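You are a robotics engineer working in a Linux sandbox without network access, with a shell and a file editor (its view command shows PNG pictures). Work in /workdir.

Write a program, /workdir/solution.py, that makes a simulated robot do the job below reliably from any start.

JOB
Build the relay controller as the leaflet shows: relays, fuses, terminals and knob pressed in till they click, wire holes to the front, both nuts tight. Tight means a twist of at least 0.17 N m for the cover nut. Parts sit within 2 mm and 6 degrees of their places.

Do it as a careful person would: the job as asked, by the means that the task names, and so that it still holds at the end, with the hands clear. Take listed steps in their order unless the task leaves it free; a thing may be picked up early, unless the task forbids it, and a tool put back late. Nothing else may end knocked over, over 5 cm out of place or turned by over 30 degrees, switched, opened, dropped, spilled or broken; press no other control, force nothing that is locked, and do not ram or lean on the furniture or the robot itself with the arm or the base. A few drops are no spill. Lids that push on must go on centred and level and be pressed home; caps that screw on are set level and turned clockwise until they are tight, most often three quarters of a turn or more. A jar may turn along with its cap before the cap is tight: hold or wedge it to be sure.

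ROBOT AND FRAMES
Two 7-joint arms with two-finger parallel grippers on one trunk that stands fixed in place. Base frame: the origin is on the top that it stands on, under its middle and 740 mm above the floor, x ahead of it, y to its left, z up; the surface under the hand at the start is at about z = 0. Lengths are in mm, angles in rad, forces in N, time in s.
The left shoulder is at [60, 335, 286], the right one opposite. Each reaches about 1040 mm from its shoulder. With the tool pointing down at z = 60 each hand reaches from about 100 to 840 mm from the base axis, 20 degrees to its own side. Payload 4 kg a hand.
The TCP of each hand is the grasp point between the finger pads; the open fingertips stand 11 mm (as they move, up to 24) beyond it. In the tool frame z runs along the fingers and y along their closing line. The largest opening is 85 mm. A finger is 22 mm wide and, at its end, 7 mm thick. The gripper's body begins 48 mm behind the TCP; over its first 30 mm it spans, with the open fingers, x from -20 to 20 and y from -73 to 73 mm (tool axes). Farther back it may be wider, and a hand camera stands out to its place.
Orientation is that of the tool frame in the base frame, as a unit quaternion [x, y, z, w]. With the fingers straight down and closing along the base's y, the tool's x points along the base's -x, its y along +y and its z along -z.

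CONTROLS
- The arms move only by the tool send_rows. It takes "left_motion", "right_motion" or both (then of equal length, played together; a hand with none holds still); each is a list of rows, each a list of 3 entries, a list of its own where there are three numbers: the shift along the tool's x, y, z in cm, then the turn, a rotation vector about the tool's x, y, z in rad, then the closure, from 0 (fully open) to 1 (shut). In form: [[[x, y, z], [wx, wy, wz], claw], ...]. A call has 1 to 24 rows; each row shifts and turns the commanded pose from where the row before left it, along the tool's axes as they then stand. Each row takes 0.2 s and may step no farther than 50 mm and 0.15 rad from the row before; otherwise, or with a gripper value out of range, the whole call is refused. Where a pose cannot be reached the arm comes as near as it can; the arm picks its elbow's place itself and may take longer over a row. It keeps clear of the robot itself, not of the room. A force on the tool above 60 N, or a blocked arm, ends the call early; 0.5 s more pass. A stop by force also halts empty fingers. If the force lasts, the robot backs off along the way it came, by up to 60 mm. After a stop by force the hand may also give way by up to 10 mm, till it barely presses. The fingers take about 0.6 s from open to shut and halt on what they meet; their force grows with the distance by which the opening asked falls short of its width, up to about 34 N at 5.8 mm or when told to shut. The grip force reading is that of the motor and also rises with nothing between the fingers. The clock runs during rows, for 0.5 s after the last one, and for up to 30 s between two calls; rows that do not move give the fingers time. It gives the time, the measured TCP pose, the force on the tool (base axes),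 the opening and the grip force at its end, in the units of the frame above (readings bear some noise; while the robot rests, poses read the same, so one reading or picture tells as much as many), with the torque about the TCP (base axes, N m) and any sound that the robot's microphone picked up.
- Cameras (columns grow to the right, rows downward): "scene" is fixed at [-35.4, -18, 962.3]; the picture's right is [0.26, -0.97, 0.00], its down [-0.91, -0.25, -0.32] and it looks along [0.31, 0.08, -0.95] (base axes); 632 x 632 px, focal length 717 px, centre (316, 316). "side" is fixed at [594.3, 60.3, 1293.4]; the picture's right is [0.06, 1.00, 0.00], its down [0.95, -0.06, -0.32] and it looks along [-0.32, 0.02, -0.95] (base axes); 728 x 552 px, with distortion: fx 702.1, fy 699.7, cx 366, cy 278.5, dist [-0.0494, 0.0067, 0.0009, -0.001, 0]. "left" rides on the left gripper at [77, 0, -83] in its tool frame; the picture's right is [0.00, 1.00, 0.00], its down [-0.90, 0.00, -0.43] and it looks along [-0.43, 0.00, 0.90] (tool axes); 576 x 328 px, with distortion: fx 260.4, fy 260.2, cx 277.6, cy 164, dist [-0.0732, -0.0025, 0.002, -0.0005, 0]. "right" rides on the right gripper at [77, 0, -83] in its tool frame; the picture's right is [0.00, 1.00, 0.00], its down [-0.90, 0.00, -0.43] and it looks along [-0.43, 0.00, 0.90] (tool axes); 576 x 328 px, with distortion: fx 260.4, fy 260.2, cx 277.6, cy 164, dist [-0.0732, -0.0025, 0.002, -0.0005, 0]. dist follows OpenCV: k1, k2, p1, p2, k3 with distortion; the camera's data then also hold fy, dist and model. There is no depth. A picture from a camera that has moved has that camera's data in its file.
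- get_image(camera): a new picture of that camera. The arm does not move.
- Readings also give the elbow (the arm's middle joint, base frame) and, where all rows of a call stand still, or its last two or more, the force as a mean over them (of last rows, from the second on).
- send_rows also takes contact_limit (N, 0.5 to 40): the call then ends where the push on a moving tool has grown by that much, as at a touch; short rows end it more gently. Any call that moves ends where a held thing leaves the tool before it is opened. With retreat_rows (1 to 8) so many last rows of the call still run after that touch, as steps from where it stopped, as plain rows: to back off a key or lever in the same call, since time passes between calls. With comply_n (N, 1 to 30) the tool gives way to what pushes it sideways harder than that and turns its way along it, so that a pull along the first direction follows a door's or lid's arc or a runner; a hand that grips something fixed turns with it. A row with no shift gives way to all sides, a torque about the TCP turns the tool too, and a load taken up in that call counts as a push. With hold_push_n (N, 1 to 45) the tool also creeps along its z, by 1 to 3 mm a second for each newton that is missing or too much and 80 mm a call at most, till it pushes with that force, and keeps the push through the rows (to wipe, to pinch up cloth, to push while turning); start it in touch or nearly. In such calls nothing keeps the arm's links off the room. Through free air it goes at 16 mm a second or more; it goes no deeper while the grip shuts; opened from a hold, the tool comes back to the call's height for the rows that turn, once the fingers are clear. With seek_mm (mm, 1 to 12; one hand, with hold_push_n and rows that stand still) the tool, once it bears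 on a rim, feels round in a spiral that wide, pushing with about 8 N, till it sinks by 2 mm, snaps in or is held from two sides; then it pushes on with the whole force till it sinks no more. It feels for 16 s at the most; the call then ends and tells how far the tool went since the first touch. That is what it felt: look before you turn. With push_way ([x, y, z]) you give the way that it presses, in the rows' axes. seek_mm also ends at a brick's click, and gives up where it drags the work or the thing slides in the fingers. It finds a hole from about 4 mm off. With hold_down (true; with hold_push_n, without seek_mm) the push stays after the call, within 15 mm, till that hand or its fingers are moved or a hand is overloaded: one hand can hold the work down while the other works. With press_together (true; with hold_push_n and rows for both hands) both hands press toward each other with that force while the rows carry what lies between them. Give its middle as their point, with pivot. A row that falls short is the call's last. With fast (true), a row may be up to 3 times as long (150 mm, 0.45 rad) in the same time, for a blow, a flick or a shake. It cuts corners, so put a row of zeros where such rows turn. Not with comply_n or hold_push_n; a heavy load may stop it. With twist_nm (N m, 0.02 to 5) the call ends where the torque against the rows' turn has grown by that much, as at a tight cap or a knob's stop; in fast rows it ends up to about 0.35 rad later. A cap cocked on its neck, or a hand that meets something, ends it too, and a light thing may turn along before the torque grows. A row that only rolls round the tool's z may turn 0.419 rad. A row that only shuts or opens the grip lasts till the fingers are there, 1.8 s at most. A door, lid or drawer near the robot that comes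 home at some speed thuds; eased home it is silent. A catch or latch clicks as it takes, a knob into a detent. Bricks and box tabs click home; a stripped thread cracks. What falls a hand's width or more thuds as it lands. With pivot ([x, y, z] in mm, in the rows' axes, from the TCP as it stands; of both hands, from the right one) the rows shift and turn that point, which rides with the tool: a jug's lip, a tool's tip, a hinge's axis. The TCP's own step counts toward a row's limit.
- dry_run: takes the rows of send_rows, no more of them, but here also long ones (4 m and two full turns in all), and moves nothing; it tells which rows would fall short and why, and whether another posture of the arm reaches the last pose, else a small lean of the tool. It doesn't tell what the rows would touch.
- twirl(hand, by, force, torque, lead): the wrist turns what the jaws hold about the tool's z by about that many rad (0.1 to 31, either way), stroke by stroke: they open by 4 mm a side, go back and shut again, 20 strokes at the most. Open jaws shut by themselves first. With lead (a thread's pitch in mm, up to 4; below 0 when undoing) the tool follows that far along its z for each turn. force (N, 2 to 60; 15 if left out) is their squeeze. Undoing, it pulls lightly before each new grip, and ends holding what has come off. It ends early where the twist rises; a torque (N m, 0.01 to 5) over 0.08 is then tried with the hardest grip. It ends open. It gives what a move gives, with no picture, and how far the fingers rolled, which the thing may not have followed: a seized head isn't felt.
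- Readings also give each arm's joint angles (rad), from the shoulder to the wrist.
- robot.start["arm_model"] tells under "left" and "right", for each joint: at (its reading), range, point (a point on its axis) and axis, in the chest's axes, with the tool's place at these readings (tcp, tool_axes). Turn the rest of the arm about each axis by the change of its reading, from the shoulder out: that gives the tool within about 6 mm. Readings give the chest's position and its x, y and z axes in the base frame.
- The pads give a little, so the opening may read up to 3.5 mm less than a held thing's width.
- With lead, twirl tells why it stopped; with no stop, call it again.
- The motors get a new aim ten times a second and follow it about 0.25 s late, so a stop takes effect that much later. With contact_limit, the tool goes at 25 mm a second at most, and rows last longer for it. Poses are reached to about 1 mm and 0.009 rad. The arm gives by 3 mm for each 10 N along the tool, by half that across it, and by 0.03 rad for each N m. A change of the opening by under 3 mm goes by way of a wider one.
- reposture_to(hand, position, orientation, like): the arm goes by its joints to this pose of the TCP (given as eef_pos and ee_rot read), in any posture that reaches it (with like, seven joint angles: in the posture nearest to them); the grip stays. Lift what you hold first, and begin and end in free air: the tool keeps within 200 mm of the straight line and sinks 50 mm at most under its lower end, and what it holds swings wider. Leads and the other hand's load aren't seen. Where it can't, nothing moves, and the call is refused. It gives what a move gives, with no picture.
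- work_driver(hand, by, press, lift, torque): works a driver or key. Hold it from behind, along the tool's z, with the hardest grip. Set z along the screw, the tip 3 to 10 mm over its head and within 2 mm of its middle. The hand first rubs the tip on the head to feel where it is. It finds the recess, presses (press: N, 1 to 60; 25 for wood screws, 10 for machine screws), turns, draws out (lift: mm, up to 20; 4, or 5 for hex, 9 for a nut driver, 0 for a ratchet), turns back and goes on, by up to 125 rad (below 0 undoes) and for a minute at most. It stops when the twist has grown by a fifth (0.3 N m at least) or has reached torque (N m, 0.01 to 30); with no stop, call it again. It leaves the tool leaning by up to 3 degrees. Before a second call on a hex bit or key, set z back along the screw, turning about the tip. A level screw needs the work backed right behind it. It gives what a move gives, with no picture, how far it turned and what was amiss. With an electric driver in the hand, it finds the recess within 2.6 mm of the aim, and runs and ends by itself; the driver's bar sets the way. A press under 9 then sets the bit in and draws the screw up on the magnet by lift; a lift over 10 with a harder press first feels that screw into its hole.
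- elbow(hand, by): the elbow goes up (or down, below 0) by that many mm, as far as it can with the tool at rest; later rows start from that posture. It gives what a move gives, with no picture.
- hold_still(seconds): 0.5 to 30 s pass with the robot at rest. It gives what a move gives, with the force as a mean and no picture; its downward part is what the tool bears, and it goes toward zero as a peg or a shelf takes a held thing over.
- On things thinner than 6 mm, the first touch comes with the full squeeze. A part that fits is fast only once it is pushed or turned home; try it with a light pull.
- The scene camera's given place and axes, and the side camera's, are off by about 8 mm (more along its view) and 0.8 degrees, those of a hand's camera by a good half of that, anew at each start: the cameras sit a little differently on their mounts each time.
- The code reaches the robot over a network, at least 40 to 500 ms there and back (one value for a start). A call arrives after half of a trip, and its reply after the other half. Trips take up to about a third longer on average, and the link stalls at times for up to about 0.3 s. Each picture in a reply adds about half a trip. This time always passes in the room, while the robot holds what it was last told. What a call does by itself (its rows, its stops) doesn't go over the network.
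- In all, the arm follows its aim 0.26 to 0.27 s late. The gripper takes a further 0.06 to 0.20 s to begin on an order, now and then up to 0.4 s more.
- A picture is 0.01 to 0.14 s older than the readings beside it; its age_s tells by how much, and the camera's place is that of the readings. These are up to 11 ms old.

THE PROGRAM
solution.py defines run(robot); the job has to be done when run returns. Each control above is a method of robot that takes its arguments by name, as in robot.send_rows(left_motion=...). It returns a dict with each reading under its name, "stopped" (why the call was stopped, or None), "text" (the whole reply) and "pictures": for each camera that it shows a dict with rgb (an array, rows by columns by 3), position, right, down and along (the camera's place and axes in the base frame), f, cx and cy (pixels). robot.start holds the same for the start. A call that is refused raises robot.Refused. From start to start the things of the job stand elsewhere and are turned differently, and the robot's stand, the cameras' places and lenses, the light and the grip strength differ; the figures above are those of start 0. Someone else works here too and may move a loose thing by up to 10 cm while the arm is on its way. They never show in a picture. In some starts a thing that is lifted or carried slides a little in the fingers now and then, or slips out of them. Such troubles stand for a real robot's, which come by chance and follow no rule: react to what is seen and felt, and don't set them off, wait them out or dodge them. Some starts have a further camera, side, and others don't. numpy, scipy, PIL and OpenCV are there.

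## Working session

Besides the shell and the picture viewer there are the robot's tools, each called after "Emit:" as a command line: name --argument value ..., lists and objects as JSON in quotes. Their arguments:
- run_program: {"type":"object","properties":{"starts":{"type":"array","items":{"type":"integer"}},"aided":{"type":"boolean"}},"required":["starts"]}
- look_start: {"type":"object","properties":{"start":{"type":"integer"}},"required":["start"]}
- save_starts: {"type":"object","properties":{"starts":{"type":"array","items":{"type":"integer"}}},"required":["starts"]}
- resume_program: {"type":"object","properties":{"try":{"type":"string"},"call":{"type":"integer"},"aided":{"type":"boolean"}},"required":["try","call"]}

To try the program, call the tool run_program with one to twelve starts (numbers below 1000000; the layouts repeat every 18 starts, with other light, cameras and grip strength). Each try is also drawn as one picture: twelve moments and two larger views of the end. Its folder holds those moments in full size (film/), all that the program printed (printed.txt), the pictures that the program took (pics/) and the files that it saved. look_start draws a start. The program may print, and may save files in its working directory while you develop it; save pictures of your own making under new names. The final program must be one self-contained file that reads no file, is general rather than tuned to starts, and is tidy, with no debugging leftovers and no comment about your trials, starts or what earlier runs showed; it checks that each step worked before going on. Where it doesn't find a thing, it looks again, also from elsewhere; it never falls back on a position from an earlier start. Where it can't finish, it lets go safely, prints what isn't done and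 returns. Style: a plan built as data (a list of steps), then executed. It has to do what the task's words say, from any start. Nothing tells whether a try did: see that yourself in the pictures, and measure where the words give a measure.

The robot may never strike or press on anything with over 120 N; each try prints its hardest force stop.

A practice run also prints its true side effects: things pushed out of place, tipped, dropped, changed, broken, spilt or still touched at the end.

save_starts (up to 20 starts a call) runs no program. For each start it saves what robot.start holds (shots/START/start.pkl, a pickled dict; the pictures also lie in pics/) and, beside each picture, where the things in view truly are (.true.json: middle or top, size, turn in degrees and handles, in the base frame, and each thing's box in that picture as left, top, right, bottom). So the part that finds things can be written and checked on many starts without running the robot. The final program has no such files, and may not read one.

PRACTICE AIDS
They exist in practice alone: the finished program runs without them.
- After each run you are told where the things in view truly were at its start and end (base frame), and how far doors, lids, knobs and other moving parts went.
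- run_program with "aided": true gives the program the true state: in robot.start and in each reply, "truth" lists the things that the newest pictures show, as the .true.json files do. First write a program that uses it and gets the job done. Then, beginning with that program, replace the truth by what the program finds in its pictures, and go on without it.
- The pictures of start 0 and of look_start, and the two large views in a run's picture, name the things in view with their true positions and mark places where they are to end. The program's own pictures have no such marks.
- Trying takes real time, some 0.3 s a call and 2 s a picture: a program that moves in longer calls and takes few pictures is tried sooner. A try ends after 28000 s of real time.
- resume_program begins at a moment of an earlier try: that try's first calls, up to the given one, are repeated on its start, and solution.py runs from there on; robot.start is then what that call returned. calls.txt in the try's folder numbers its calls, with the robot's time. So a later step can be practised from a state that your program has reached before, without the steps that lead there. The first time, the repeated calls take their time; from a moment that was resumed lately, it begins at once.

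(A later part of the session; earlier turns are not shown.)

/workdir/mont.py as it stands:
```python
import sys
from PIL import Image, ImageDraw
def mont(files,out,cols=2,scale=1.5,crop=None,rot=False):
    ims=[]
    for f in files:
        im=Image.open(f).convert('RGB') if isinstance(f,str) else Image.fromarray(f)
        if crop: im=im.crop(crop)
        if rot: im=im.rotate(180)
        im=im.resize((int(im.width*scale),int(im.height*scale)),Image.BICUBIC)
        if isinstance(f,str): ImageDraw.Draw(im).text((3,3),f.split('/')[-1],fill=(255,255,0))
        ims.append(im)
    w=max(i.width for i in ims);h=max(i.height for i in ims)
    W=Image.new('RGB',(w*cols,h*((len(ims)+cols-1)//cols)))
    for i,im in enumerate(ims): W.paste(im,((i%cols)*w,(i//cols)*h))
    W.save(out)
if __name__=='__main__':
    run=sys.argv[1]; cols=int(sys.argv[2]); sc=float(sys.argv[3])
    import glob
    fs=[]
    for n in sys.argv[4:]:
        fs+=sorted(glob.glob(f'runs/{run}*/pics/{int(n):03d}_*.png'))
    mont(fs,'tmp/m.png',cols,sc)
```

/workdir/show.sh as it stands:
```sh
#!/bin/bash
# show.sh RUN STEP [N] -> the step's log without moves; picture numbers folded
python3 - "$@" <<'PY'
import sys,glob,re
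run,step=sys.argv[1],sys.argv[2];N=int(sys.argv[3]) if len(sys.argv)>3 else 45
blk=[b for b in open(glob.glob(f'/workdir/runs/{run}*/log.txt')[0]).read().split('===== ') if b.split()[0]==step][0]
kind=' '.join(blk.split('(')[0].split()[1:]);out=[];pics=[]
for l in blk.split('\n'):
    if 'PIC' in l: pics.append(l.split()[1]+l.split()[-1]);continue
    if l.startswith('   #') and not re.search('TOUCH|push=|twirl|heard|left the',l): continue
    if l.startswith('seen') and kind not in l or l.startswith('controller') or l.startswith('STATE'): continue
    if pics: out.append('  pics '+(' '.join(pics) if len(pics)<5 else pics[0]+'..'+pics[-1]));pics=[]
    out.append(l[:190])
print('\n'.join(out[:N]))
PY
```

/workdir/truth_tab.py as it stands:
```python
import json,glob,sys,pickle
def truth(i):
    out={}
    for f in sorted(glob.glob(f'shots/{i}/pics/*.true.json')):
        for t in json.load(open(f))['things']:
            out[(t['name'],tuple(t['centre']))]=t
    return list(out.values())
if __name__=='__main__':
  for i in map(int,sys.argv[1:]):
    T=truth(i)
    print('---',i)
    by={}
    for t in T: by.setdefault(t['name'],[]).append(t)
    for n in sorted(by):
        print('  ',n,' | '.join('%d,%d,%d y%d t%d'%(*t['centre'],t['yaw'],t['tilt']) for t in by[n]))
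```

```bash
cd /workdir; for s in 141 139; do echo ==== $s; ./show.sh 024_start$s 8 90 | cut -c1-220; done
```

```text
==== 141
8 blue fuse (36, -30, 19.4)
carry True right 0.67 (-0.0 -0.0 40.5 | yaw 90.0 tilt 0.0) w9 c0.00 at (350.0 -244.6 54.5 | yaw -91.0 tilt 0.0) to (366.0 -59.7 75.7 | yaw -89.9 tilt 0.0)
      truth blue fuse [350.0, -245.0, 24.0] -90.0 0
  pics r130 r131
found blue fuse 0.71 (349.75 -244.48 14.00 | yaw 0.1 tilt 0.0) moved [-0.29  0.12 -0.  ] 
ways round blue fuse 1.00 z[0. 0. 1.] x[1. 0. 0.] 0.05 z[ 0. -0. -1.] x[1. 0. 0.]
carry True right 0.67 (-0.0 -0.0 40.5 | yaw 90.0 tilt 0.0) w9 c0.00 at (349.7 -244.5 54.5 | yaw -89.9 tilt 0.0) to (366.0 -59.7 75.7 | yaw -89.9 tilt 0.0)
  TEST DROP blue fuse at (326.9 -131.3 58.2 | yaw -89.7 tilt 0.1)
TROUBLE blue fuse the blue fuse has slipped out of the fingers 
      truth blue fuse [309.0, -132.0, 13.0] -90.0 90
  pics l132..r141
seen blue fuse 0.67 [ 300.46 -127.64   20.5 ] (300.46 -127.64 8.00 | yaw -2.2 tilt 0.0) 
  pics r142
carry True left 0.76 (-0.0 -0.0 40.5 | yaw 90.0 tilt 0.0) w9 c0.00 at (300.5 -127.6 48.5 | yaw 87.8 tilt 0.0) to (365.8 -59.4 75.7 | yaw 90.1 tilt 0.0)
  pics l143 l144
found blue fuse 0.53 (319.58 -131.61 12.50 | yaw -179.8 tilt 90.0) moved [ 6.62 -4.02 -8.  ] 
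ways round blue fuse 0.95 z[-1. -0.  0.] x[-0. -0. -1.] -0.74 z[ 1.  0. -0.] x[-0. -0. -1.]
  pics l145..l150
ways round blue fuse 3.36 z[-1. -0.  0.] x[-0. -0. -1.] -2.29 z[ 1.  0. -0.] x[-0. -0. -1.]
carry False right None at (307.1 -131.7 12.5 | yaw -90.0 tilt 0.0) to None
nudge left (275.6 -127.5 34.8 | yaw -7.5 tilt 0.0) [14.87 -1.96  0.  ]
TROUBLE blue fuse no grip on the blue fuse was free 
      truth blue fuse [316.0, -133.0, 13.0] -97.0 90
  pics l151..r170
seen blue fuse 0.56 [ 313.35 -133.07   12.5 ] (325.82 -133.86 12.50 | yaw 176.4 tilt 90.0) 
carry False right None at (313.3 -133.1 12.5 | yaw -90.0 tilt 0.0) to None
  pics r171 r172
search blue fuse 8 0.56 (326.26 -134.28 11.12 | yaw -11.9 tilt 85.4)
found blue fuse 0.56 (326.26 -134.28 11.12 | yaw -11.9 tilt 85.4) moved [ 0.6   0.67 -0.37] askew
ways round blue fuse 0.81 z[-1.   0.2  0.1] x[ 0.1 -0.1  1. ] -0.50 z[ 1.  -0.2 -0.1] x[ 0.1 -0.1  1. ]
  pics r173 r174 r175 r176
ways round blue fuse 1.33 z[-1.   0.2  0.1] x[ 0.1 -0.1  1. ] -1.93 z[ 1.  -0.2 -0.1] x[ 0.1 -0.1  1. ]
carry False right None at (313.9 -132.4 12.1 | yaw -90.0 tilt 0.0) to None
nudge left (283.1 -128.3 38.0 | yaw -7.5 tilt 0.0) [14.87 -1.96  0.  ]
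TROUBLE blue fuse no grip on the blue fuse was free 
      truth blue fuse [324.0, -135.0, 13.0] -97.0 90
  pics l177..r186
seen blue fuse 0.57 [ 322.37 -133.59   12.5 ] (334.86 -134.03 12.50 | yaw 177.9 tilt 90.0) 
carry False right None at (322.4 -133.6 12.5 | yaw -90.0 tilt 0.0) to None
  pics r187 r188
found blue fuse 0.58 (334.59 -134.71 12.50 | yaw 175.3 tilt 90.0) moved [-0.24 -0.09  0.  ] 
ways round blue fuse 1.04 z[-1.   0.1  0. ] x[-0.  0. -1.] -0.72 z[ 1.  -0.1 -0. ] x[-0.  0. -1.]
  pics r189 r190 r191 r192
ways round blue fuse 2.63 z[-1.   0.1  0. ] x[-0.  0. -1.] -2.11 z[ 1.  -0.1 -0. ] x[-0.  0. -1.]
carry False right None at (322.1 -133.7 12.5 | yaw -90.0 tilt 0.0) to None
nudge left (294.6 -133.7 34.8 | yaw 90.0 tilt 0.0) [15.  0.  0.]
   #605 l t1261 n3 (301.0 -133.7 34.8 | yaw 89.8 tilt 0.2) F [-0.1  1.1 -0.1] w0.0 cl=3 stopped in row 3 (left hand): TOUCH
TROUBLE blue fuse no grip on the blue fuse was free 
      truth blue fuse [329.0, -134.0, 13.0] -95.0 90
  pics l193..r212
seen blue fuse 0.59 [ 326.16 -133.69   12.5 ] (338.64 -134.42 12.50 | yaw 176.6 tilt 90.0) 
carry False right None at (326.2 -133.7 12.5 | yaw -90.0 tilt 0.0) to None
  pics r213 r214
found blue fuse 0.59 (338.91 -134.43 12.50 | yaw 176.5 tilt 90.0) moved [ 0.27  0.02 -0.  ] 
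ways round blue fuse 1.12 z[-1.   0.1  0. ] x[-0.  0. -1.] -0.69 z[ 1.  -0.1 -0. ] x[-0.  0. -1.]
  pics r215 r216 r217 r218
ways round blue fuse 3.29 z[-1.   0.1  0. ] x[-0.  0. -1.] -1.97 z[ 1.  -0.1 -0. ] x[-0.  0. -1.]
carry False right None at (326.4 -133.7 12.5 | yaw -90.0 tilt 0.0) to None
nudge left (299.0 -133.7 34.8 | yaw 90.0 tilt 0.0) [15.  0.  0.]
TROUBLE blue fuse no grip on the blue fuse was free 
      truth blue fuse [334.0, -134.0, 13.0] -90.0 90
  pics l219..r228
seen blue fuse 0.57 [ 332.65 -133.19   12.5 ] (345.15 -133.23 12.50 | yaw 179.9 tilt 90.0) 
carry False right None at (332.6 -133.2 12.5 | yaw -90.0 tilt 0.0) to None
  pics r229 r230
found blue fuse 0.57 (344.00 -132.94 12.50 | yaw -179.7 tilt 90.0) moved [-1.14  0.18  0.  ] 
ways round blue fuse 0.98 z[-1. -0.  0.] x[-0. -0. -1.] -0.51 z[ 1.  0. -0.] x[-0. -0. -1.]
  pics r231 r232 r233 r234
ways round blue fuse 3.35 z[-1. -0.  0.] x[-0. -0. -1.] -1.78 z[ 1.  0. -0.] x[-0. -0. -1.]
carry False right None at (331.5 -133.0 12.5 | yaw -90.0 tilt 0.0) to None
nudge right (358.4 -133.0 36.8 | yaw -90.0 tilt 0.0) [-15.   0.   0.]
   #706 r t1471 n3 (348.9 -132.4 36.4 | yaw -90.0 tilt 0.3) F [ 0.5 -0.2  0. ] w0.0 cl=3 stopped in row 3 (right hand): TOUCH
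TROUBLE blue fuse no grip on the blue fuse was free 
      truth blue fuse [328.0, -134.0, 13.0] -90.0 90
  pics l235..r254
seen blue fuse 0.58 [ 325.11 -133.53   12.5 ] (337.61 -133.55 12.50 | yaw 179.9 tilt 90.0) 
carry False right None at (325.1 -133.5 12.5 | yaw -90.0 tilt 0.0) to None
  pics r255 r256
found blue fuse 0.59 (338.38 -133.46 12.50 | yaw 179.8 tilt 90.0) moved [ 0.77  0.13 -0.  ] 
ways round blue fuse 1.16 z[-1.  0.  0.] x[-0.  0. -1.] -0.62 z[ 1. -0. -0.] x[-0.  0. -1.]
  pics r257 r258 r259 r260
ways round blue fuse 3.27 z[-1.  0.  0.] x[-0.  0. -1.] -1.82 z[ 1. -0. -0.] x[-0.  0. -1.]
carry False right None at (325.9 -133.4 12.5 | yaw -90.0 tilt 0.0) to None
nudge left (299.0 -133.4 34.8 | yaw 90.0 tilt 0.0) [15.  0.  0.]
   #769 l t1618 n3 (308.6 -132.8 35.5 | yaw 89.8 tilt 0.2) F [0.6 0.7 2.3] w0.0 cl=3 stopped in row 3 (left hand): TOUCH
TROUBLE blue fuse no grip on the blue fuse was free 
  pics l261..r270
seen blue fuse 0.58 [ 328.69 -134.35   20.5 ] (328.69 -134.35 8.00 | yaw 36.5 tilt 0.0) 
carry True left 0.97 (-0.0 -0.0 40.5 | yaw 90.0 tilt 0.0) w9 c0.00 at (328.7 -134.4 48.5 | yaw 126.5 tilt 0.0) to (365.9 -59.5 75.6 | yaw 90.1 tilt 0.0)
  pics l271 l272
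==== 139
8 blue fuse (36, -30, 19.4)
carry True left 0.61 (-0.0 -0.0 40.5 | yaw 90.0 tilt 0.0) w9 c0.00 at (300.2 -45.1 54.5 | yaw 98.1 tilt 0.0) to (315.8 140.4 75.7 | yaw 89.7 tilt 0.0)
      truth blue fuse [300.0, -45.0, 24.0] -90.0 0
  pics l114 l115
found blue fuse 0.56 (299.79 -44.91 14.00 | yaw 0.1 tilt 0.0) moved [-0.36  0.21 -0.  ] 
ways round blue fuse 0.33 z[0. 0. 1.] x[1. 0. 0.] -0.37 z[ 0. -0. -1.] x[1. 0. 0.]
carry True left 0.61 (-0.0 -0.0 40.5 | yaw 90.0 tilt 0.0) w9 c0.00 at (299.8 -44.9 54.5 | yaw 90.1 tilt 0.0) to (315.8 140.4 75.7 | yaw 89.7 tilt 0.0)
  TEST DROP blue fuse at (275.8 69.4 57.2 | yaw 90.0 tilt 0.1)
TROUBLE blue fuse the blue fuse has slipped out of the fingers 
      truth blue fuse [258.0, 70.0, 13.0] -90.0 90
  pics l116..r125
seen blue fuse 0.58 [257.05  72.16  12.5 ] (244.55 72.36 12.50 | yaw -0.9 tilt 90.0) 
  pics l126
carry False left None at (257.0 72.2 12.5 | yaw 90.0 tilt 0.0) to None
  pics l127 l128
search blue fuse 16 0.46 (267.95 69.35 13.16 | yaw 0.0 tilt 98.5)
found blue fuse 0.46 (267.95 69.35 13.16 | yaw 0.0 tilt 98.5) moved [-1.44 -2.22 -1.19] askew
ways round blue fuse 1.17 z[-1.   0.  -0.1] x[-0.1  0.1  1. ] -0.81 z[ 1.  -0.   0.1] x[-0.1  0.1  1. ]
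  pics l129..l133
ways round blue fuse 2.68 z[-1.   0.  -0.1] x[-0.1  0.1  1. ] -2.89 z[ 1.  -0.   0.1] x[-0.1  0.1  1. ]
carry False left None at (255.6 69.9 11.3 | yaw 90.0 tilt 0.0) to None
nudge right (283.5 65.9 37.9 | yaw -90.0 tilt 0.0) [-83.   0.   0.]
   #482 r t925 n17 (270.7 66.4 39.4 | yaw -90.0 tilt 0.3) F [-0.4 -0.1 -0.5] w0.0 cl=3 stopped in row 5 (right hand): TOUCH
TROUBLE blue fuse no grip on the blue fuse was free 
      truth blue fuse [255.0, 70.0, 13.0] -90.0 90
  pics l134..r153
seen blue fuse 0.62 [253.29  71.7   12.5 ] (265.78 71.35 12.50 | yaw 178.4 tilt 90.0) 
carry False left None at (253.3 71.7 12.5 | yaw 90.0 tilt 0.0) to None
  pics l154 l155
search blue fuse 16 0.49 (264.79 69.72 14.16 | yaw 1.3 tilt 100.6)
found blue fuse 0.49 (264.79 69.72 14.16 | yaw 1.3 tilt 100.6) moved [-0.78 -1.52 -0.64] askew
ways round blue fuse 1.16 z[-1.   0.  -0.2] x[-0.2  0.1  1. ] -0.92 z[ 1.  -0.   0.2] x[-0.2  0.1  1. ]
  pics l156..l160
ways round blue fuse 1.90 z[-1.   0.  -0.2] x[-0.2  0.1  1. ] -3.06 z[ 1.  -0.   0.2] x[-0.2  0.1  1. ]
carry False left None at (252.5 70.2 11.9 | yaw 90.0 tilt 0.0) to None
nudge right (280.4 66.2 38.9 | yaw -90.0 tilt 0.0) [-79.   0.   0.]
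   #548 r t1071 n16 (266.8 68.4 39.5 | yaw -89.8 tilt 0.3) F [-0.2  0.7  0.1] w0.0 cl=3 stopped in row 5 (right hand): TOUCH
TROUBLE blue fuse no grip on the blue fuse was free 
      truth blue fuse [252.0, 71.0, 13.0] -90.0 90
  pics l161..r170
seen blue fuse 0.64 [250.38  72.74  12.5 ] (237.88 72.63 12.50 | yaw 0.5 tilt 90.0) 
carry False left None at (250.4 72.7 12.5 | yaw 90.0 tilt 0.0) to None
  pics l171 l172
search blue fuse 16 0.47 (261.64 70.05 14.18 | yaw 1.0 tilt 100.6)
found blue fuse 0.47 (261.64 70.05 14.18 | yaw 1.0 tilt 100.6) moved [-1.02 -2.21 -0.61] askew
ways round blue fuse 1.10 z[-1.   0.  -0.2] x[-0.2  0.1  1. ] -0.86 z[ 1.  -0.   0.2] x[-0.2  0.1  1. ]
  pics l173..l177
ways round blue fuse 2.28 z[-1.   0.  -0.2] x[-0.2  0.1  1. ] -3.12 z[ 1.  -0.   0.2] x[-0.2  0.1  1. ]
carry False left None at (249.4 70.5 11.9 | yaw 90.0 tilt 0.0) to None
nudge right (277.2 66.5 38.9 | yaw -90.0 tilt 0.0) [-75.   0.   0.]
   #592 r t1162 n15 (263.6 66.4 39.8 | yaw -90.2 tilt 0.3) F [ 0.1 -0.3 -0.4] w0.0 cl=3 stopped in row 5 (right hand): TOUCH
TROUBLE blue fuse no grip on the blue fuse was free 
      truth blue fuse [247.0, 71.0, 13.0] -90.0 90
  pics l178..r197
seen blue fuse 0.63 [245.05  71.69  12.5 ] (257.55 71.34 12.50 | yaw 178.4 tilt 90.0) 
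carry False left None at (245.1 71.7 12.5 | yaw 90.0 tilt 0.0) to None
  pics l198 l199
search blue fuse 16 0.47 (256.70 70.55 13.49 | yaw 0.1 tilt 100.4)
found blue fuse 0.47 (256.70 70.55 13.49 | yaw 0.1 tilt 100.4) moved [-0.64 -0.69 -1.26] askew
ways round blue fuse 1.11 z[-1.   0.  -0.2] x[-0.2  0.   1. ] -0.93 z[ 1.  -0.   0.2] x[-0.2  0.   1. ]
  pics l200 l201 l202 l203
ways round blue fuse 2.48 z[-1.   0.  -0.2] x[-0.2  0.   1. ] -2.69 z[ 1.  -0.   0.2] x[-0.2  0.   1. ]
carry False left None at (244.4 71.0 11.2 | yaw 90.0 tilt 0.0) to None
nudge right (272.2 67.0 38.1 | yaw -90.0 tilt 0.0) [-71.   0.   0.]
   #657 r t1301 n15 (255.9 67.3 38.7 | yaw -90.2 tilt 0.3) F [0.1 0.7 0.3] w0.0 cl=3 stopped in row 6 (right hand): TOUCH
TROUBLE blue fuse no grip on the blue fuse was free 
      truth blue fuse [239.0, 71.0, 13.0] -90.0 90
  pics l204..r213
seen blue fuse 0.64 [238.3   72.29  12.5 ] (250.80 71.95 12.50 | yaw 178.4 tilt 90.0) 
carry False left None at (238.3 72.3 12.5 | yaw 90.0 tilt 0.0) to None
  pics l214 l215
search blue fuse 16 0.48 (249.43 70.98 13.33 | yaw -7.1 tilt 99.6)
found blue fuse 0.48 (249.43 70.98 13.33 | yaw -7.1 tilt 99.6) moved [-1.15 -0.26 -1.26] askew
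ways round blue fuse 1.13 z[-1.   0.1 -0.2] x[-0.2 -0.   1. ] -0.58 z[ 1.  -0.1  0.2] x[-0.2 -0.   1. ]
  pics l216 l217 l218 l219
ways round blue fuse 2.35 z[-1.   0.1 -0.2] x[-0.2 -0.   1. ] -2.14 z[ 1.  -0.1  0.2] x[-0.2 -0.   1. ]
carry False left None at (237.2 72.0 11.2 | yaw 90.0 tilt 0.0) to None
nudge right (265.3 68.0 37.9 | yaw -90.0 tilt 0.0) [-63.   0.   0.]
   #701 r t1390 n13 (250.6 68.1 39.6 | yaw -89.8 tilt 0.1) F [ 0.4 -0.3 -0.8] w0.0 cl=3 stopped in row 5 (right hand): TOUCH
TROUBLE blue fuse no grip on the blue fuse was free 
      truth blue fuse [235.0, 71.0, 12.0] -90.0 90
  pics l220..r239
seen blue fuse 0.61 [234.17  72.64  12.5 ] (246.66 72.12 12.50 | yaw 177.6 tilt 90.0) 
carry False left None at (234.2 72.6 12.5 | yaw 90.0 tilt 0.0) to None
  pics l240 l241
search blue fuse 16 0.49 (245.09 71.49 12.83 | yaw -5.7 tilt 98.6)
found blue fuse 0.49 (245.09 71.49 12.83 | yaw -5.7 tilt 98.6) moved [-1.41 -0.25 -1.53] askew
ways round blue fuse 1.15 z[-1.   0.1 -0.1] x[-0.2 -0.   1. ] -0.73 z[ 1.  -0.1  0.1] x[-0.2 -0.   1. ]
  pics l242 l243 l244 l245
ways round blue fuse 2.59 z[-1.   0.1 -0.1] x[-0.2 -0.   1. ] -1.77 z[ 1.  -0.1  0.1] x[-0.2 -0.   1. ]
```

```bash
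cd /workdir; ./show.sh 024_start127 12 110 | cut -c1-200; echo; ./show.sh 024_start127 8 60 | cut -c1-200
```

```text
12 supply terminal (35, 30, 19.4)
carry True left 0.91 (-0.0 -0.0 39.0 | yaw 90.0 tilt 0.0) w14 c0.00 at (290.1 -204.6 53.0 | yaw 90.7 tilt 0.0) to (365.6 99.7 74.1 | yaw 90.1 tilt 0.0)
      truth supply terminal [290.0, -205.0, 25.0] -90.0 0
  pics l249 l250
found supply terminal 0.76 (290.58 -204.79 14.00 | yaw 0.3 tilt 0.0) moved [ 0.48 -0.21 -0.  ] 
ways round supply terminal 1.19 z[0. 0. 1.] x[1. 0. 0.] 0.06 z[ 0.  0. -1.] x[-1. -0. -0.]
carry True left 0.91 (-0.0 -0.0 39.0 | yaw 90.0 tilt 0.0) w14 c0.00 at (290.6 -204.8 53.0 | yaw 90.3 tilt 0.0) to (365.6 99.7 74.1 | yaw 90.1 tilt 0.0)
  pics l251
load supply terminal 0.64 swung 0.65 -0.3  slide [-1.9   0.    1.73] across -0.57 along 2.51 turn [ 0.21  0.01 -0.48]
  TEST DROP supply terminal at (367.9 98.3 113.9 | yaw 90.0 tilt 0.3)
TROUBLE supply terminal the supply terminal has slipped out of the fingers 
      truth supply terminal [357.0, 100.0, 45.0] -121.0 90
  pics l252..l267
in place supply terminal 6 None
search supply terminal 396 0.09 (403.28 -137.93 44.40 | yaw 85.8 tilt 157.4)
  pics l268
   #936 l t1938 n5 (366.0 99.3 76.6 | yaw 90.0 tilt 0.3) F [-0.5  0.   1. ] w20.1 cl=6 stopped in row 5 (left hand): TOUCH
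TROUBLE supply terminal no supply terminal is in sight 
  pics l269..r288
seen supply terminal 0.40 [ 408.71 -204.39   27.  ] (408.71 -204.39 14.00 | yaw 177.6 tilt 0.0) 
carry True left 1.54 (0.0 0.0 39.0 | yaw -90.0 tilt 0.0) w14 c0.00 at (408.7 -204.4 53.0 | yaw 87.6 tilt 0.0) to (366.0 100.1 74.0 | yaw -89.9 tilt 0.0)
  pics l289 l290
search supply terminal 8
TROUBLE supply terminal the supply terminal is no longer where it was 
  pics l291..l306
in place supply terminal 6 None
search supply terminal 496 0.03 (400.45 -81.03 39.30 | yaw 140.7 tilt 150.7)
TROUBLE supply terminal no supply terminal is in sight 
  pics l307..r332
in place supply terminal 6 None
search supply terminal 564 0.23 (320.11 88.77 87.12 | yaw 43.4 tilt 115.4)
TROUBLE supply terminal no supply terminal is in sight 
  pics l333..r342
seen supply terminal 0.36 [253.53  97.78  21.  ] (253.53 97.78 8.00 | yaw -59.4 tilt 0.0) 
carry True right 1.38 (0.0 0.0 41.0 | yaw -90.0 tilt 0.0) w14 c0.25 at (253.5 97.8 49.0 | yaw -149.4 tilt 0.0) to (366.0 99.9 75.9 | yaw -89.9 tilt 0.0)
  pics r343 r344
search supply terminal 8
TROUBLE supply terminal the supply terminal is no longer where it was 
  pics l345..r370
in place supply terminal 6 None
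search supply terminal 600 0.13 (416.51 -140.59 35.56 | yaw 3.9 tilt 166.8)
TROUBLE supply terminal no supply terminal is in sight 
  pics l371..r380
seen supply terminal 0.43 [251.51  84.47  21.  ] (251.51 84.47 34.00 | yaw 26.6 tilt 180.0) 
carry False right 12.56 (0.0 0.0 -13.0 | yaw 0.0 tilt 180.0) w14 c1.50 at (251.5 84.5 47.0 | yaw -70.8 tilt 0.0) to (163.0 140.0 39.0 | yaw -90.0 tilt 0.0)
  pics r381 r382
search supply terminal 8
TROUBLE supply terminal the supply terminal is no longer where it was 
GIVEN UP 12


8 blue fuse (36, -30, 19.4)
carry True left 0.58 (-0.0 -0.0 40.5 | yaw 90.0 tilt 0.0) w9 c0.00 at (349.7 -144.7 54.5 | yaw 90.1 tilt 0.0) to (366.2 40.4 75.7 | yaw 90.0 tilt 0.0)
      truth blue fuse [350.0, -145.0, 24.0] -90.0 0
  pics l69 l70
found blue fuse 0.64 (349.92 -144.54 14.00 | yaw 1.1 tilt 0.0) moved [ 0.27  0.12 -0.  ] 
ways round blue fuse 0.27 z[0. 0. 1.] x[1. 0. 0.] -0.32 z[ 0. -0. -1.] x[1. 0. 0.]
carry True left 0.58 (-0.0 -0.0 40.5 | yaw 90.0 tilt 0.0) w9 c0.00 at (349.9 -144.5 54.5 | yaw 91.1 tilt 0.0) to (366.2 40.4 75.7 | yaw 90.0 tilt 0.0)
  TEST DROP blue fuse at (324.8 -29.9 59.4 | yaw 91.1 tilt 0.3)
TROUBLE blue fuse the blue fuse has slipped out of the fingers 
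      truth blue fuse [325.0, -30.0, 23.0] -89.0 0
  pics l71..r80
seen blue fuse 0.56 [323.84 -30.8   20.5 ] (323.84 -30.80 8.00 | yaw 1.8 tilt 0.0) 
  pics l81
carry True right 0.39 (-0.0 -0.0 40.5 | yaw 90.0 tilt 0.0) w9 c0.00 at (323.8 -30.8 48.5 | yaw -88.2 tilt 0.0) to (366.4 39.9 75.7 | yaw -90.1 tilt 0.0)
  pics r82 r83
found blue fuse 0.55 (323.09 -32.52 8.00 | yaw 0.9 tilt 0.0) moved [-0.74 -1.72  0.  ] 
ways round blue fuse -0.02 z[ 0. -0. -1.] x[1. 0. 0.] -0.71 z[0. 0. 1.] x[1. 0. 0.]
  pics r84..r88
ways round blue fuse -0.81 z[ 0. -0. -1.] x[1. 0. 0.] -1.93 z[0. 0. 1.] x[1. 0. 0.]
carry False right 10.07 (0.0 19.8 -7.3 | yaw 90.0 tilt 135.0) w9 c1.79 at (323.2 -52.2 40.4 | yaw 90.7 tilt 45.0) to (329.1 -313.9 29.8 | yaw 120.0 tilt 45.0)
  pics r89 r90 r91
search blue fuse 8 0.22 (319.91 -29.14 9.46 | yaw 17.5 tilt 18.0)
found blue fuse 0.39 (324.37 -29.83 8.00 | yaw 1.4 tilt 0.0) moved [ 1.39  2.58 -0.12] 
carry False right 10.07 (0.0 19.8 -7.3 | yaw 90.0 tilt 135.0) w9 c1.79 at (324.9 -49.7 40.3 | yaw 91.6 tilt 45.0) to (329.1 -313.9 29.8 | yaw 120.0 tilt 45.0)
      truth blue fuse [336.0, -328.0, 60.0] -157.0 90
  pics r92
load blue fuse 0.54 swung 0.56 7.6  slide [-6.74 -0.14  3.68] across -3.42 along 6.88 turn [ 0.03 -0.01 -0.51]
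   #358 r t666 n9 (332.0 -317.6 29.4 | yaw 119.9 tilt 45.1) F [ 0.6 -0.2  1.3] w8.6 cl=3 stopped in row 7 (right hand): TOUCH
carry True right 3.75 (-0.0 -17.2 32.4 | yaw 90.0 tilt 32.0) w9 c1.10 at (349.0 -348.3 27.2 | yaw -60.0 tilt 58.0) to (366.4 57.1 67.6 | yaw -90.1 tilt 32.0)
      truth blue fuse [341.0, -333.0, 10.0] -60.0 90
  pics r93 r94 r95
found blue fuse 0.53 (345.19 -341.29 10.00 | yaw 29.0 tilt 90.0) moved [ 0.14  0.65 -0.  ] 
carry True right 3.75 (-0.0 -17.2 32.4 | yaw 90.0 tilt 32.0) w9 c1.10 at (348.7 -348.1 26.1 | yaw -60.9 tilt 58.0) to (366.4 57.1 67.6 | yaw -90.1 tilt 32.0)
  pics r96
load blue fuse 0.56 swung 0.56 1.5  slide [0.13 0.05 0.37] across 0.32 along 0.23 turn [ 0.2   0.34 -0.34]
  short of the seat by [ 0.14  0.18 15.08] turned [0.41 0.1  0.16]
   #383 r t719 n7 (366.4 58.1 71.2 | yaw -89.9 tilt 31.7) F [-0.4  0.1  1.8] w9.4 cl=4 stopped in row 7 (right hand): TOUCH
  short of the seat by [0.04 0.78 2.78] turned [0.33 0.02 0.18]
   #384 r t721 n8 (367.3 59.7 70.6 | yaw -90.2 tilt 32.0) F [-1.3 -0.7 22.6] w9.4 push=22 
  short of the seat by [0.94 2.38 2.18] turned [-0.   -0.36  0.04]
   #385 r t736 n8 (366.9 57.0 67.1 | yaw -90.2 tilt 32.9) F [-0.4  0.9  2.5] w8.7 push=18 seek_mm=3 the right tool went since the first touch: [-0.3, -2.9, -3.3] / stopped in row 8 (right ha
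  short of the seat by [ 0.54 -0.32 -1.32] turned [-0.87  0.42 -0.18]
   #386 r t738 n8 (367.7 57.9 66.4 | yaw -90.4 tilt 33.4) F [-4.7 -5.8 29.3] w8.7 push=30 
  short of the seat by [ 1.34  0.58 -2.02] turned [-1.36  0.2  -0.37]
  short of the seat by [ 1.34  0.58 -2.02] turned [-1.36  0.2  -0.37]
  pics r97
load blue fuse 0.58 swung 0.57 1.0  slide [0.2  0.06 0.27] across 0.33 along 0.10 turn [ 0.22  0.24 -0.33]
  short of the seat by [ 0.48  0.18 14.98] turned [0.23 0.28 0.11]
   #396 r t751 n6 (366.5 57.6 71.3 | yaw -89.8 tilt 31.8) F [0.3 0.7 2.1] w8.7 cl=4 stopped in row 6 (right hand): TOUCH
  short of the seat by [-0.22 -0.02  2.88] turned [0.23 0.28 0.11]
   #397 r t753 n8 (367.4 59.6 70.4 | yaw -90.1 tilt 31.9) F [-1.6 -2.6 21.5] w8.7 push=22 
  short of the seat by [0.68 1.98 1.98] turned [ 0.13 -0.02 -0.06]
   #398 r t767 n8 (365.6 56.9 67.2 | yaw -90.2 tilt 32.4) F [ 0.3 -1.2  0.9] w8.7 push=18 seek_mm=3 the right tool went since the first touch: [-1.8, -2.5, -3.2] / stopped in row 8 (right ha
  short of the seat by [-1.12 -0.72 -1.22] turned [-0.44 -0.28 -0.07]
   #399 r t769 n8 (366.5 57.9 66.4 | yaw -90.4 tilt 33.1) F [-2.5 -6.5 28.8] w8.7 push=30 
  short of the seat by [-0.22  0.28 -2.02] turned [-1.13 -0.5  -0.26]
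  short of the seat by [-0.22  0.28 -2.02] turned [-1.13 -0.5  -0.26]
  pics r98
load blue fuse 0.56 swung 0.56 -3.7  slide [ 0.29 -0.    0.13] across 0.31 along -0.07 turn [ 0.01  0.22 -0.18]
  short of the seat by [ 0.24  0.07 14.28] turned [-0.26 -0.01  0.12]
```

```bash
cd /workdir; for s in 137 139 141; do echo ==== $s; ./show.sh 024_start$s 16 70 | cut -c1-200 | grep -v '^  pics'; done; grep -n "tilt_of" -r src lib.py
```

```text
==== 137
16 knob (0, -38, 60.0)
carry True left 0.92 (-0.0 0.0 26.9 | yaw 0.0 tilt 0.0) w21 c0.10 at (349.4 -204.4 40.9 | yaw 90.0 tilt 0.0) to (330.7 33.5 102.6 | yaw 91.2 tilt 0.0)
found knob 0.65 (349.89 -204.99 14.00 | yaw -0.0 tilt 0.0) moved [ 0.52 -0.6   0.  ] 
carry True left 0.92 (-0.0 0.0 26.9 | yaw 0.0 tilt 0.0) w21 c0.10 at (349.9 -205.0 40.9 | yaw 90.0 tilt 0.0) to (330.7 33.5 102.6 | yaw 91.2 tilt 0.0)
load knob 0.53 swung 0.53 7.6  slide [-0.39  0.06  0.17] across -0.21 along 0.37 turn [0.23 0.56 0.  ]
  TEST DROP knob at (332.8 32.4 137.6 | yaw 91.2 tilt 0.0)
TROUBLE knob the knob has slipped out of the fingers 
in place knob 6 None
search knob 204 0.63 (336.67 33.73 83.60 | yaw 8.3 tilt 88.5)
seen knob 0.63 [344.74  34.86  83.81] (336.67 33.73 83.60 | yaw 8.3 tilt 88.5) askew
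carry False left 5.48 (28.9 0.0 8.2 | yaw -90.0 tilt 90.0) w16 c0.56 at (345.1 27.2 111.7 | yaw 98.2 tilt 15.4) to (351.5 290.7 46.3 | yaw 30.0 tilt 15.0)
search knob 16 0.56 (336.84 33.46 83.66 | yaw 8.7 tilt 87.4)
found knob 0.56 (336.84 33.46 83.66 | yaw 8.7 tilt 87.4) moved [ 0.15 -0.2   0.21] askew
carry False left 5.48 (28.9 0.0 8.2 | yaw -90.0 tilt 90.0) w16 c0.56 at (344.8 27.0 111.9 | yaw 98.8 tilt 15.4) to (351.5 290.7 46.3 | yaw 30.0 tilt 15.0)
load knob 0.81 swung 0.82 -7.0  slide [-0.01  0.09  0.  ] across -0.00 along 0.00 turn [ 0.18 -0.    0.39]
   #972 l t2253 n10 (351.3 291.1 45.5 | yaw 30.2 tilt 15.1) F [0.  0.  0.2] w16.8 cl=3 stopped in row 9 (left hand): TOUCH
carry True left 4.03 (16.8 0.0 24.9 | yaw 0.0 tilt 45.0) w21 c2.30 at (353.4 272.5 35.2 | yaw 120.0 tilt 45.0) to (338.6 47.4 100.6 | yaw 61.4 tilt 45.0)
found knob 0.57 (341.16 294.90 18.40 | yaw -60.3 tilt 90.0) moved [ 0.2   0.82 -0.  ] 
carry True left 4.03 (16.8 0.0 24.9 | yaw 0.0 tilt 45.0) w21 c2.30 at (353.5 273.2 35.2 | yaw 119.7 tilt 45.0) to (338.6 47.4 100.6 | yaw 61.4 tilt 45.0)
load knob 0.79 swung 0.77 -2.1  slide [-0.85  0.09  1.22] across 0.01 along 1.49 turn [ 0.26 -0.01  0.26]
  short of the seat by [ 0.08  0.37 18.22] turned [ 0.12  0.03 -0.23]
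   #993 l t2292 n8 (339.8 48.3 100.6 | yaw 61.3 tilt 44.8) F [0.3 0.  0.2] w20.4 cl=4 heard: snap / stopped in row 8 (left hand): TOUCH
  short of the seat by [ 0.58  0.67 -0.18] turned [ 0.17 -0.06 -0.21]
  short of the seat by [ 0.58  0.67 -0.18] turned [ 0.17 -0.06 -0.21]
  short of the seat by [ 0.58  0.67 -0.18] turned [ 0.17 -0.06 -0.21]
  short of the seat by [ 0.58  0.67 -0.18] turned [ 0.17 -0.06 -0.21]
REACHED END

==== 139
16 knob (0, -38, 60.0)
carry True left 0.93 (-0.0 0.0 26.9 | yaw 0.0 tilt 0.0) w21 c0.10 at (298.2 -122.8 40.9 | yaw 90.0 tilt 0.0) to (280.6 132.7 102.5 | yaw 104.3 tilt 0.0)
search knob 8 0.34 (298.34 -123.65 14.28 | yaw -0.7 tilt 1.7)
found knob 0.43 (298.17 -123.31 14.00 | yaw -0.1 tilt 0.0) moved [-0.07 -0.47  0.  ] 
carry True left 0.93 (-0.0 0.0 26.9 | yaw 0.0 tilt 0.0) w21 c0.10 at (298.2 -123.3 40.9 | yaw 89.9 tilt 0.0) to (280.6 132.7 102.5 | yaw 104.3 tilt 0.0)
load knob 0.33 swung 0.36 -2.9  slide [-0.64 -0.01  0.53] across -0.19 along 0.81 turn [-0.02  0.71 -0.  ]
  TEST DROP knob at (277.6 132.6 137.3 | yaw 104.5 tilt 0.4)
TROUBLE knob the knob has slipped out of the fingers 
seen knob 0.62 [135.27 120.55   8.15] (135.27 120.55 0.00 | yaw 0.0 tilt 0.0) 
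carry True right 1.48 (-4.0 0.0 26.9 | yaw 0.0 tilt 0.0) w21 c0.26 at (132.4 123.4 26.9 | yaw -45.0 tilt 0.0) to (278.1 135.3 102.5 | yaw -60.5 tilt 0.0)
found knob 0.69 (134.21 120.81 0.00 | yaw -0.0 tilt 0.0) moved [-1.06  0.26  0.  ] 
carry True right 1.48 (-4.0 0.0 26.9 | yaw 0.0 tilt 0.0) w21 c0.26 at (131.4 123.6 26.9 | yaw -45.0 tilt 0.0) to (278.1 135.3 102.5 | yaw -60.5 tilt 0.0)
load knob 0.53 swung 0.58 2.1  slide [-1.83 -0.01  2.27] across -0.01 along 2.91 turn [-0.08  0.76 -0.  ]
  short of the seat by [ 0.08 -0.32 18.46] turned [ 0.1  -0.06  0.2 ]
   #1508 r t3316 n8 (278.3 135.7 100.7 | yaw -60.5 tilt 0.1) F [-1.1 -0.1 -1.1] w20.4 cl=4 heard: snap / stopped in row 8 (right hand): TOUCH
  short of the seat by [ 0.18 -0.12 -1.14] turned [0.06 0.1  0.2 ]
  short of the seat by [ 0.18 -0.12 -1.14] turned [0.06 0.1  0.2 ]
  short of the seat by [ 0.18 -0.12 -1.14] turned [0.06 0.1  0.2 ]
  short of the seat by [ 0.18 -0.12 -1.14] turned [0.06 0.1  0.2 ]
REACHED END

==== 141
16 knob (0, -38, 60.0)
carry True right 1.00 (-0.0 0.0 26.9 | yaw 0.0 tilt 0.0) w21 c0.10 at (336.4 -298.8 40.9 | yaw -90.0 tilt 0.0) to (329.9 -67.0 102.5 | yaw -90.1 tilt 0.0)
found knob 0.68 (335.83 -298.39 14.00 | yaw -0.0 tilt 0.0) moved [-0.56  0.45  0.  ] 
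carry True right 1.00 (-0.0 0.0 26.9 | yaw 0.0 tilt 0.0) w21 c0.10 at (335.8 -298.4 40.9 | yaw -90.0 tilt 0.0) to (329.9 -67.0 102.5 | yaw -90.1 tilt 0.0)
load knob 0.59 swung 0.60 1.5  slide [-0.07 -0.07  0.07] across -0.01 along 0.10 turn [-0.28  0.3  -0.  ]
  TEST DROP knob at (326.8 -65.8 130.2 | yaw -90.6 tilt 0.1)
TROUBLE knob the knob has slipped out of the fingers 
seen knob 0.56 [ 318.03 -132.59   18.4 ] (326.17 -132.20 18.40 | yaw -177.3 tilt 90.0) 
   #1242 r t2880 n5 (330.3 -64.8 118.2 | yaw -90.4 tilt 0.3) F [0.6 0.  1.7] w30.8 cl=6 stopped in row 3 (right hand): TOUCH
carry False left 5.57 (24.9 -4.0 8.2 | yaw 90.0 tilt 90.0) w16 c0.23 at (318.2 -136.6 43.3 | yaw 92.7 tilt 0.0) to (357.0 189.7 41.4 | yaw -165.0 tilt 15.0)
search knob 8
TROUBLE knob the knob is no longer where it was 
in place knob 6 None
search knob 272 0.73 (304.45 -62.06 84.12 | yaw -1.4 tilt 90.5)
seen knob 0.73 [312.59 -62.4   84.05] (304.45 -62.06 84.12 | yaw -1.4 tilt 90.5) askew
carry False left 5.53 (28.9 0.0 8.2 | yaw -90.0 tilt 90.0) w16 c0.56 at (312.8 -62.9 113.0 | yaw 87.7 tilt 1.1) to (273.2 179.1 46.3 | yaw -15.0 tilt 15.0)
search knob 24 0.53 (320.60 -63.08 84.14 | yaw -11.8 tilt 90.5)
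found knob 0.58 (320.67 -63.17 84.40 | yaw 177.0 tilt 90.0) moved [-0.06 -0.35  0.35] 
carry True left 4.02 (16.3 0.0 23.1 | yaw 0.0 tilt 58.0) w21 c1.95 at (297.6 -62.0 100.7 | yaw -3.0 tilt 32.0) to (341.3 -56.0 98.7 | yaw 44.7 tilt 58.0)
found knob 0.60 (320.14 -63.35 84.40 | yaw 175.9 tilt 90.0) moved [-0.53 -0.02 -0.  ] 
carry True left 4.02 (16.3 0.0 23.1 | yaw 0.0 tilt 58.0) w21 c1.95 at (297.1 -61.7 100.7 | yaw -4.1 tilt 32.0) to (341.3 -56.0 98.7 | yaw 44.7 tilt 58.0)
load knob 0.58 swung 0.58 -0.1  slide [-2.97 -0.04  1.26] across -1.58 along 2.81 turn [-0.14 -0.1  -0.23]
  short of the seat by [-0.3   0.14 18.62] turned [-0.07  0.03  0.05]
   #1332 l t3069 n8 (339.1 -58.1 110.5 | yaw 44.5 tilt 58.1) F [0.2 0.5 1. ] w21.0 cl=4 stopped in row 4 (left hand): TOUCH
  short of the seat by [-0.2   0.44 14.12] turned [-0.07  0.03  0.05]
  short of the seat by [-0.2   0.44 14.12] turned [-0.07  0.03  0.05]
  short of the seat by [-0.2   0.44 14.12] turned [-0.07  0.03  0.05]
  short of the seat by [-0.2   0.44 14.12] turned [-0.07  0.03  0.05]
  short of the seat by [-0.2   0.44 14.12] turned [-0.07  0.03  0.05]
load knob 0.62 swung 0.61 -0.1  slide [-2.19 -0.03  3.12] across 0.23 along 3.80 turn [-0.17  0.06 -0.27]
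  short of the seat by [-0.09  0.23 18.72] turned [-0.23  0.07 -0.52]
   #1338 l t3076 n8 (337.3 -56.9 110.5 | yaw 58.9 tilt 58.1) F [ 1.2 -0.1  0.8] w21.0 cl=4 stopped in row 4 (left hand): TOUCH
  short of the seat by [ 0.61 -0.57 14.12] turned [-0.24 -0.12 -0.5 ]
  short of the seat by [ 0.61 -0.57 14.12] turned [-0.24 -0.12 -0.5 ]
  short of the seat by [ 0.61 -0.57 14.12] turned [-0.24 -0.12 -0.5 ]
  short of the seat by [ 0.61 -0.57 14.12] turned [-0.24 -0.12 -0.5 ]
  short of the seat by [ 0.61 -0.57 14.12] turned [-0.24 -0.12 -0.5 ]
load knob 0.60 swung 0.60 0.0  slide [-2.28 -0.03  3.2 ] across 0.21 along 3.92 turn [-0.17  0.05 -0.27]
  short of the seat by [ 0.32  0.24 18.42] turned [0.11 0.29 0.49]
   #1344 l t3084 n8 (336.8 -56.6 110.8 | yaw 60.2 tilt 58.0) F [0.2 0.3 1.5] w21.0 cl=4 stopped in row 4 (left hand): TOUCH
  short of the seat by [ 0.22 -0.36 14.42] turned [0.13 0.24 0.44]
  short of the seat by [ 0.22 -0.36 14.42] turned [0.13 0.24 0.44]
  short of the seat by [ 0.22 -0.36 14.42] turned [0.13 0.24 0.44]
  short of the seat by [ 0.22 -0.36 14.42] turned [0.13 0.24 0.44]
  short of the seat by [ 0.22 -0.36 14.42] turned [0.13 0.24 0.44]
TROUBLE knob the knob does not go into its place 
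load knob 0.51 swung 0.45 -5.0  slide [-3.56  0.02  4.58] across 0.06 along 5.81 turn [ 0.02 -0.07  0.03]
   #1349 l t3095 n10 (299.7 -61.6 99.8 | yaw -4.4 tilt 31.9) F [0.8 0.6 1. ] w21.0 cl=3 stopped in row 9 (left hand): TOUCH
in place knob 6 None
search knob 216 0.76 (307.88 -64.41 84.36 | yaw 1.4 tilt 83.9)
seen knob 0.76 [315.98 -64.3   85.23] (307.88 -64.41 84.36 | yaw 1.4 tilt 83.9) askew
carry False left 5.17 (25.9 0.0 8.2 | yaw -90.0 tilt 90.0) w16 c0.00 at (313.2 -64.7 111.0 | yaw 90.8 tilt 6.2) to (272.5 179.3 43.4 | yaw -15.0 tilt 15.0)
search knob 32 0.47 (324.13 -65.57 83.73 | yaw 0.3 tilt 90.3)
found knob 0.52 (324.11 -65.66 84.40 | yaw 177.7 tilt 90.0) moved [-0.01 -1.03 -0.83] 
carry True left 5.66 (-16.7 0.0 26.8 | yaw 0.0 tilt 51.0) w21 c3.00 at (297.3 -64.6 101.1 | yaw 177.7 tilt 39.0) to (341.4 -55.7 102.5 | yaw -135.3 tilt 51.0)
src/a_geometry.py:66:def tilt_of(T):
src/x_debug.py:9:def ps(T): return '(%.2f %.2f %.2f | yaw %.1f tilt %.1f)' % (*T[:3, 3], np.degrees(yaw_of(T)), np.degrees(tilt_of(T)))
src/x_debug.py:10:def pt(T): return '(%.1f %.1f %.1f | yaw %.1f tilt %.1f)' % (*T[:3, 3], np.degrees(yaw_of(T[:3, :3] @ downward(0).T)), 180 - np.degrees(tilt_of(T)))
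lib.py:24:def ps(T): return '(%.2f %.2f %.2f | yaw %.1f tilt %.1f)'%(*T[:3,3],np.degrees(yaw_of(T)),np.degrees(tilt_of(T)))
lib.py:36:def pt(T): return '(%.1f %.1f %.1f | yaw %.1f tilt %.1f)' % (*T[:3, 3], np.degrees(yaw_of(T[:3, :3] @ downward(0).T)), 180 - np.degrees(tilt_of(T)))
```

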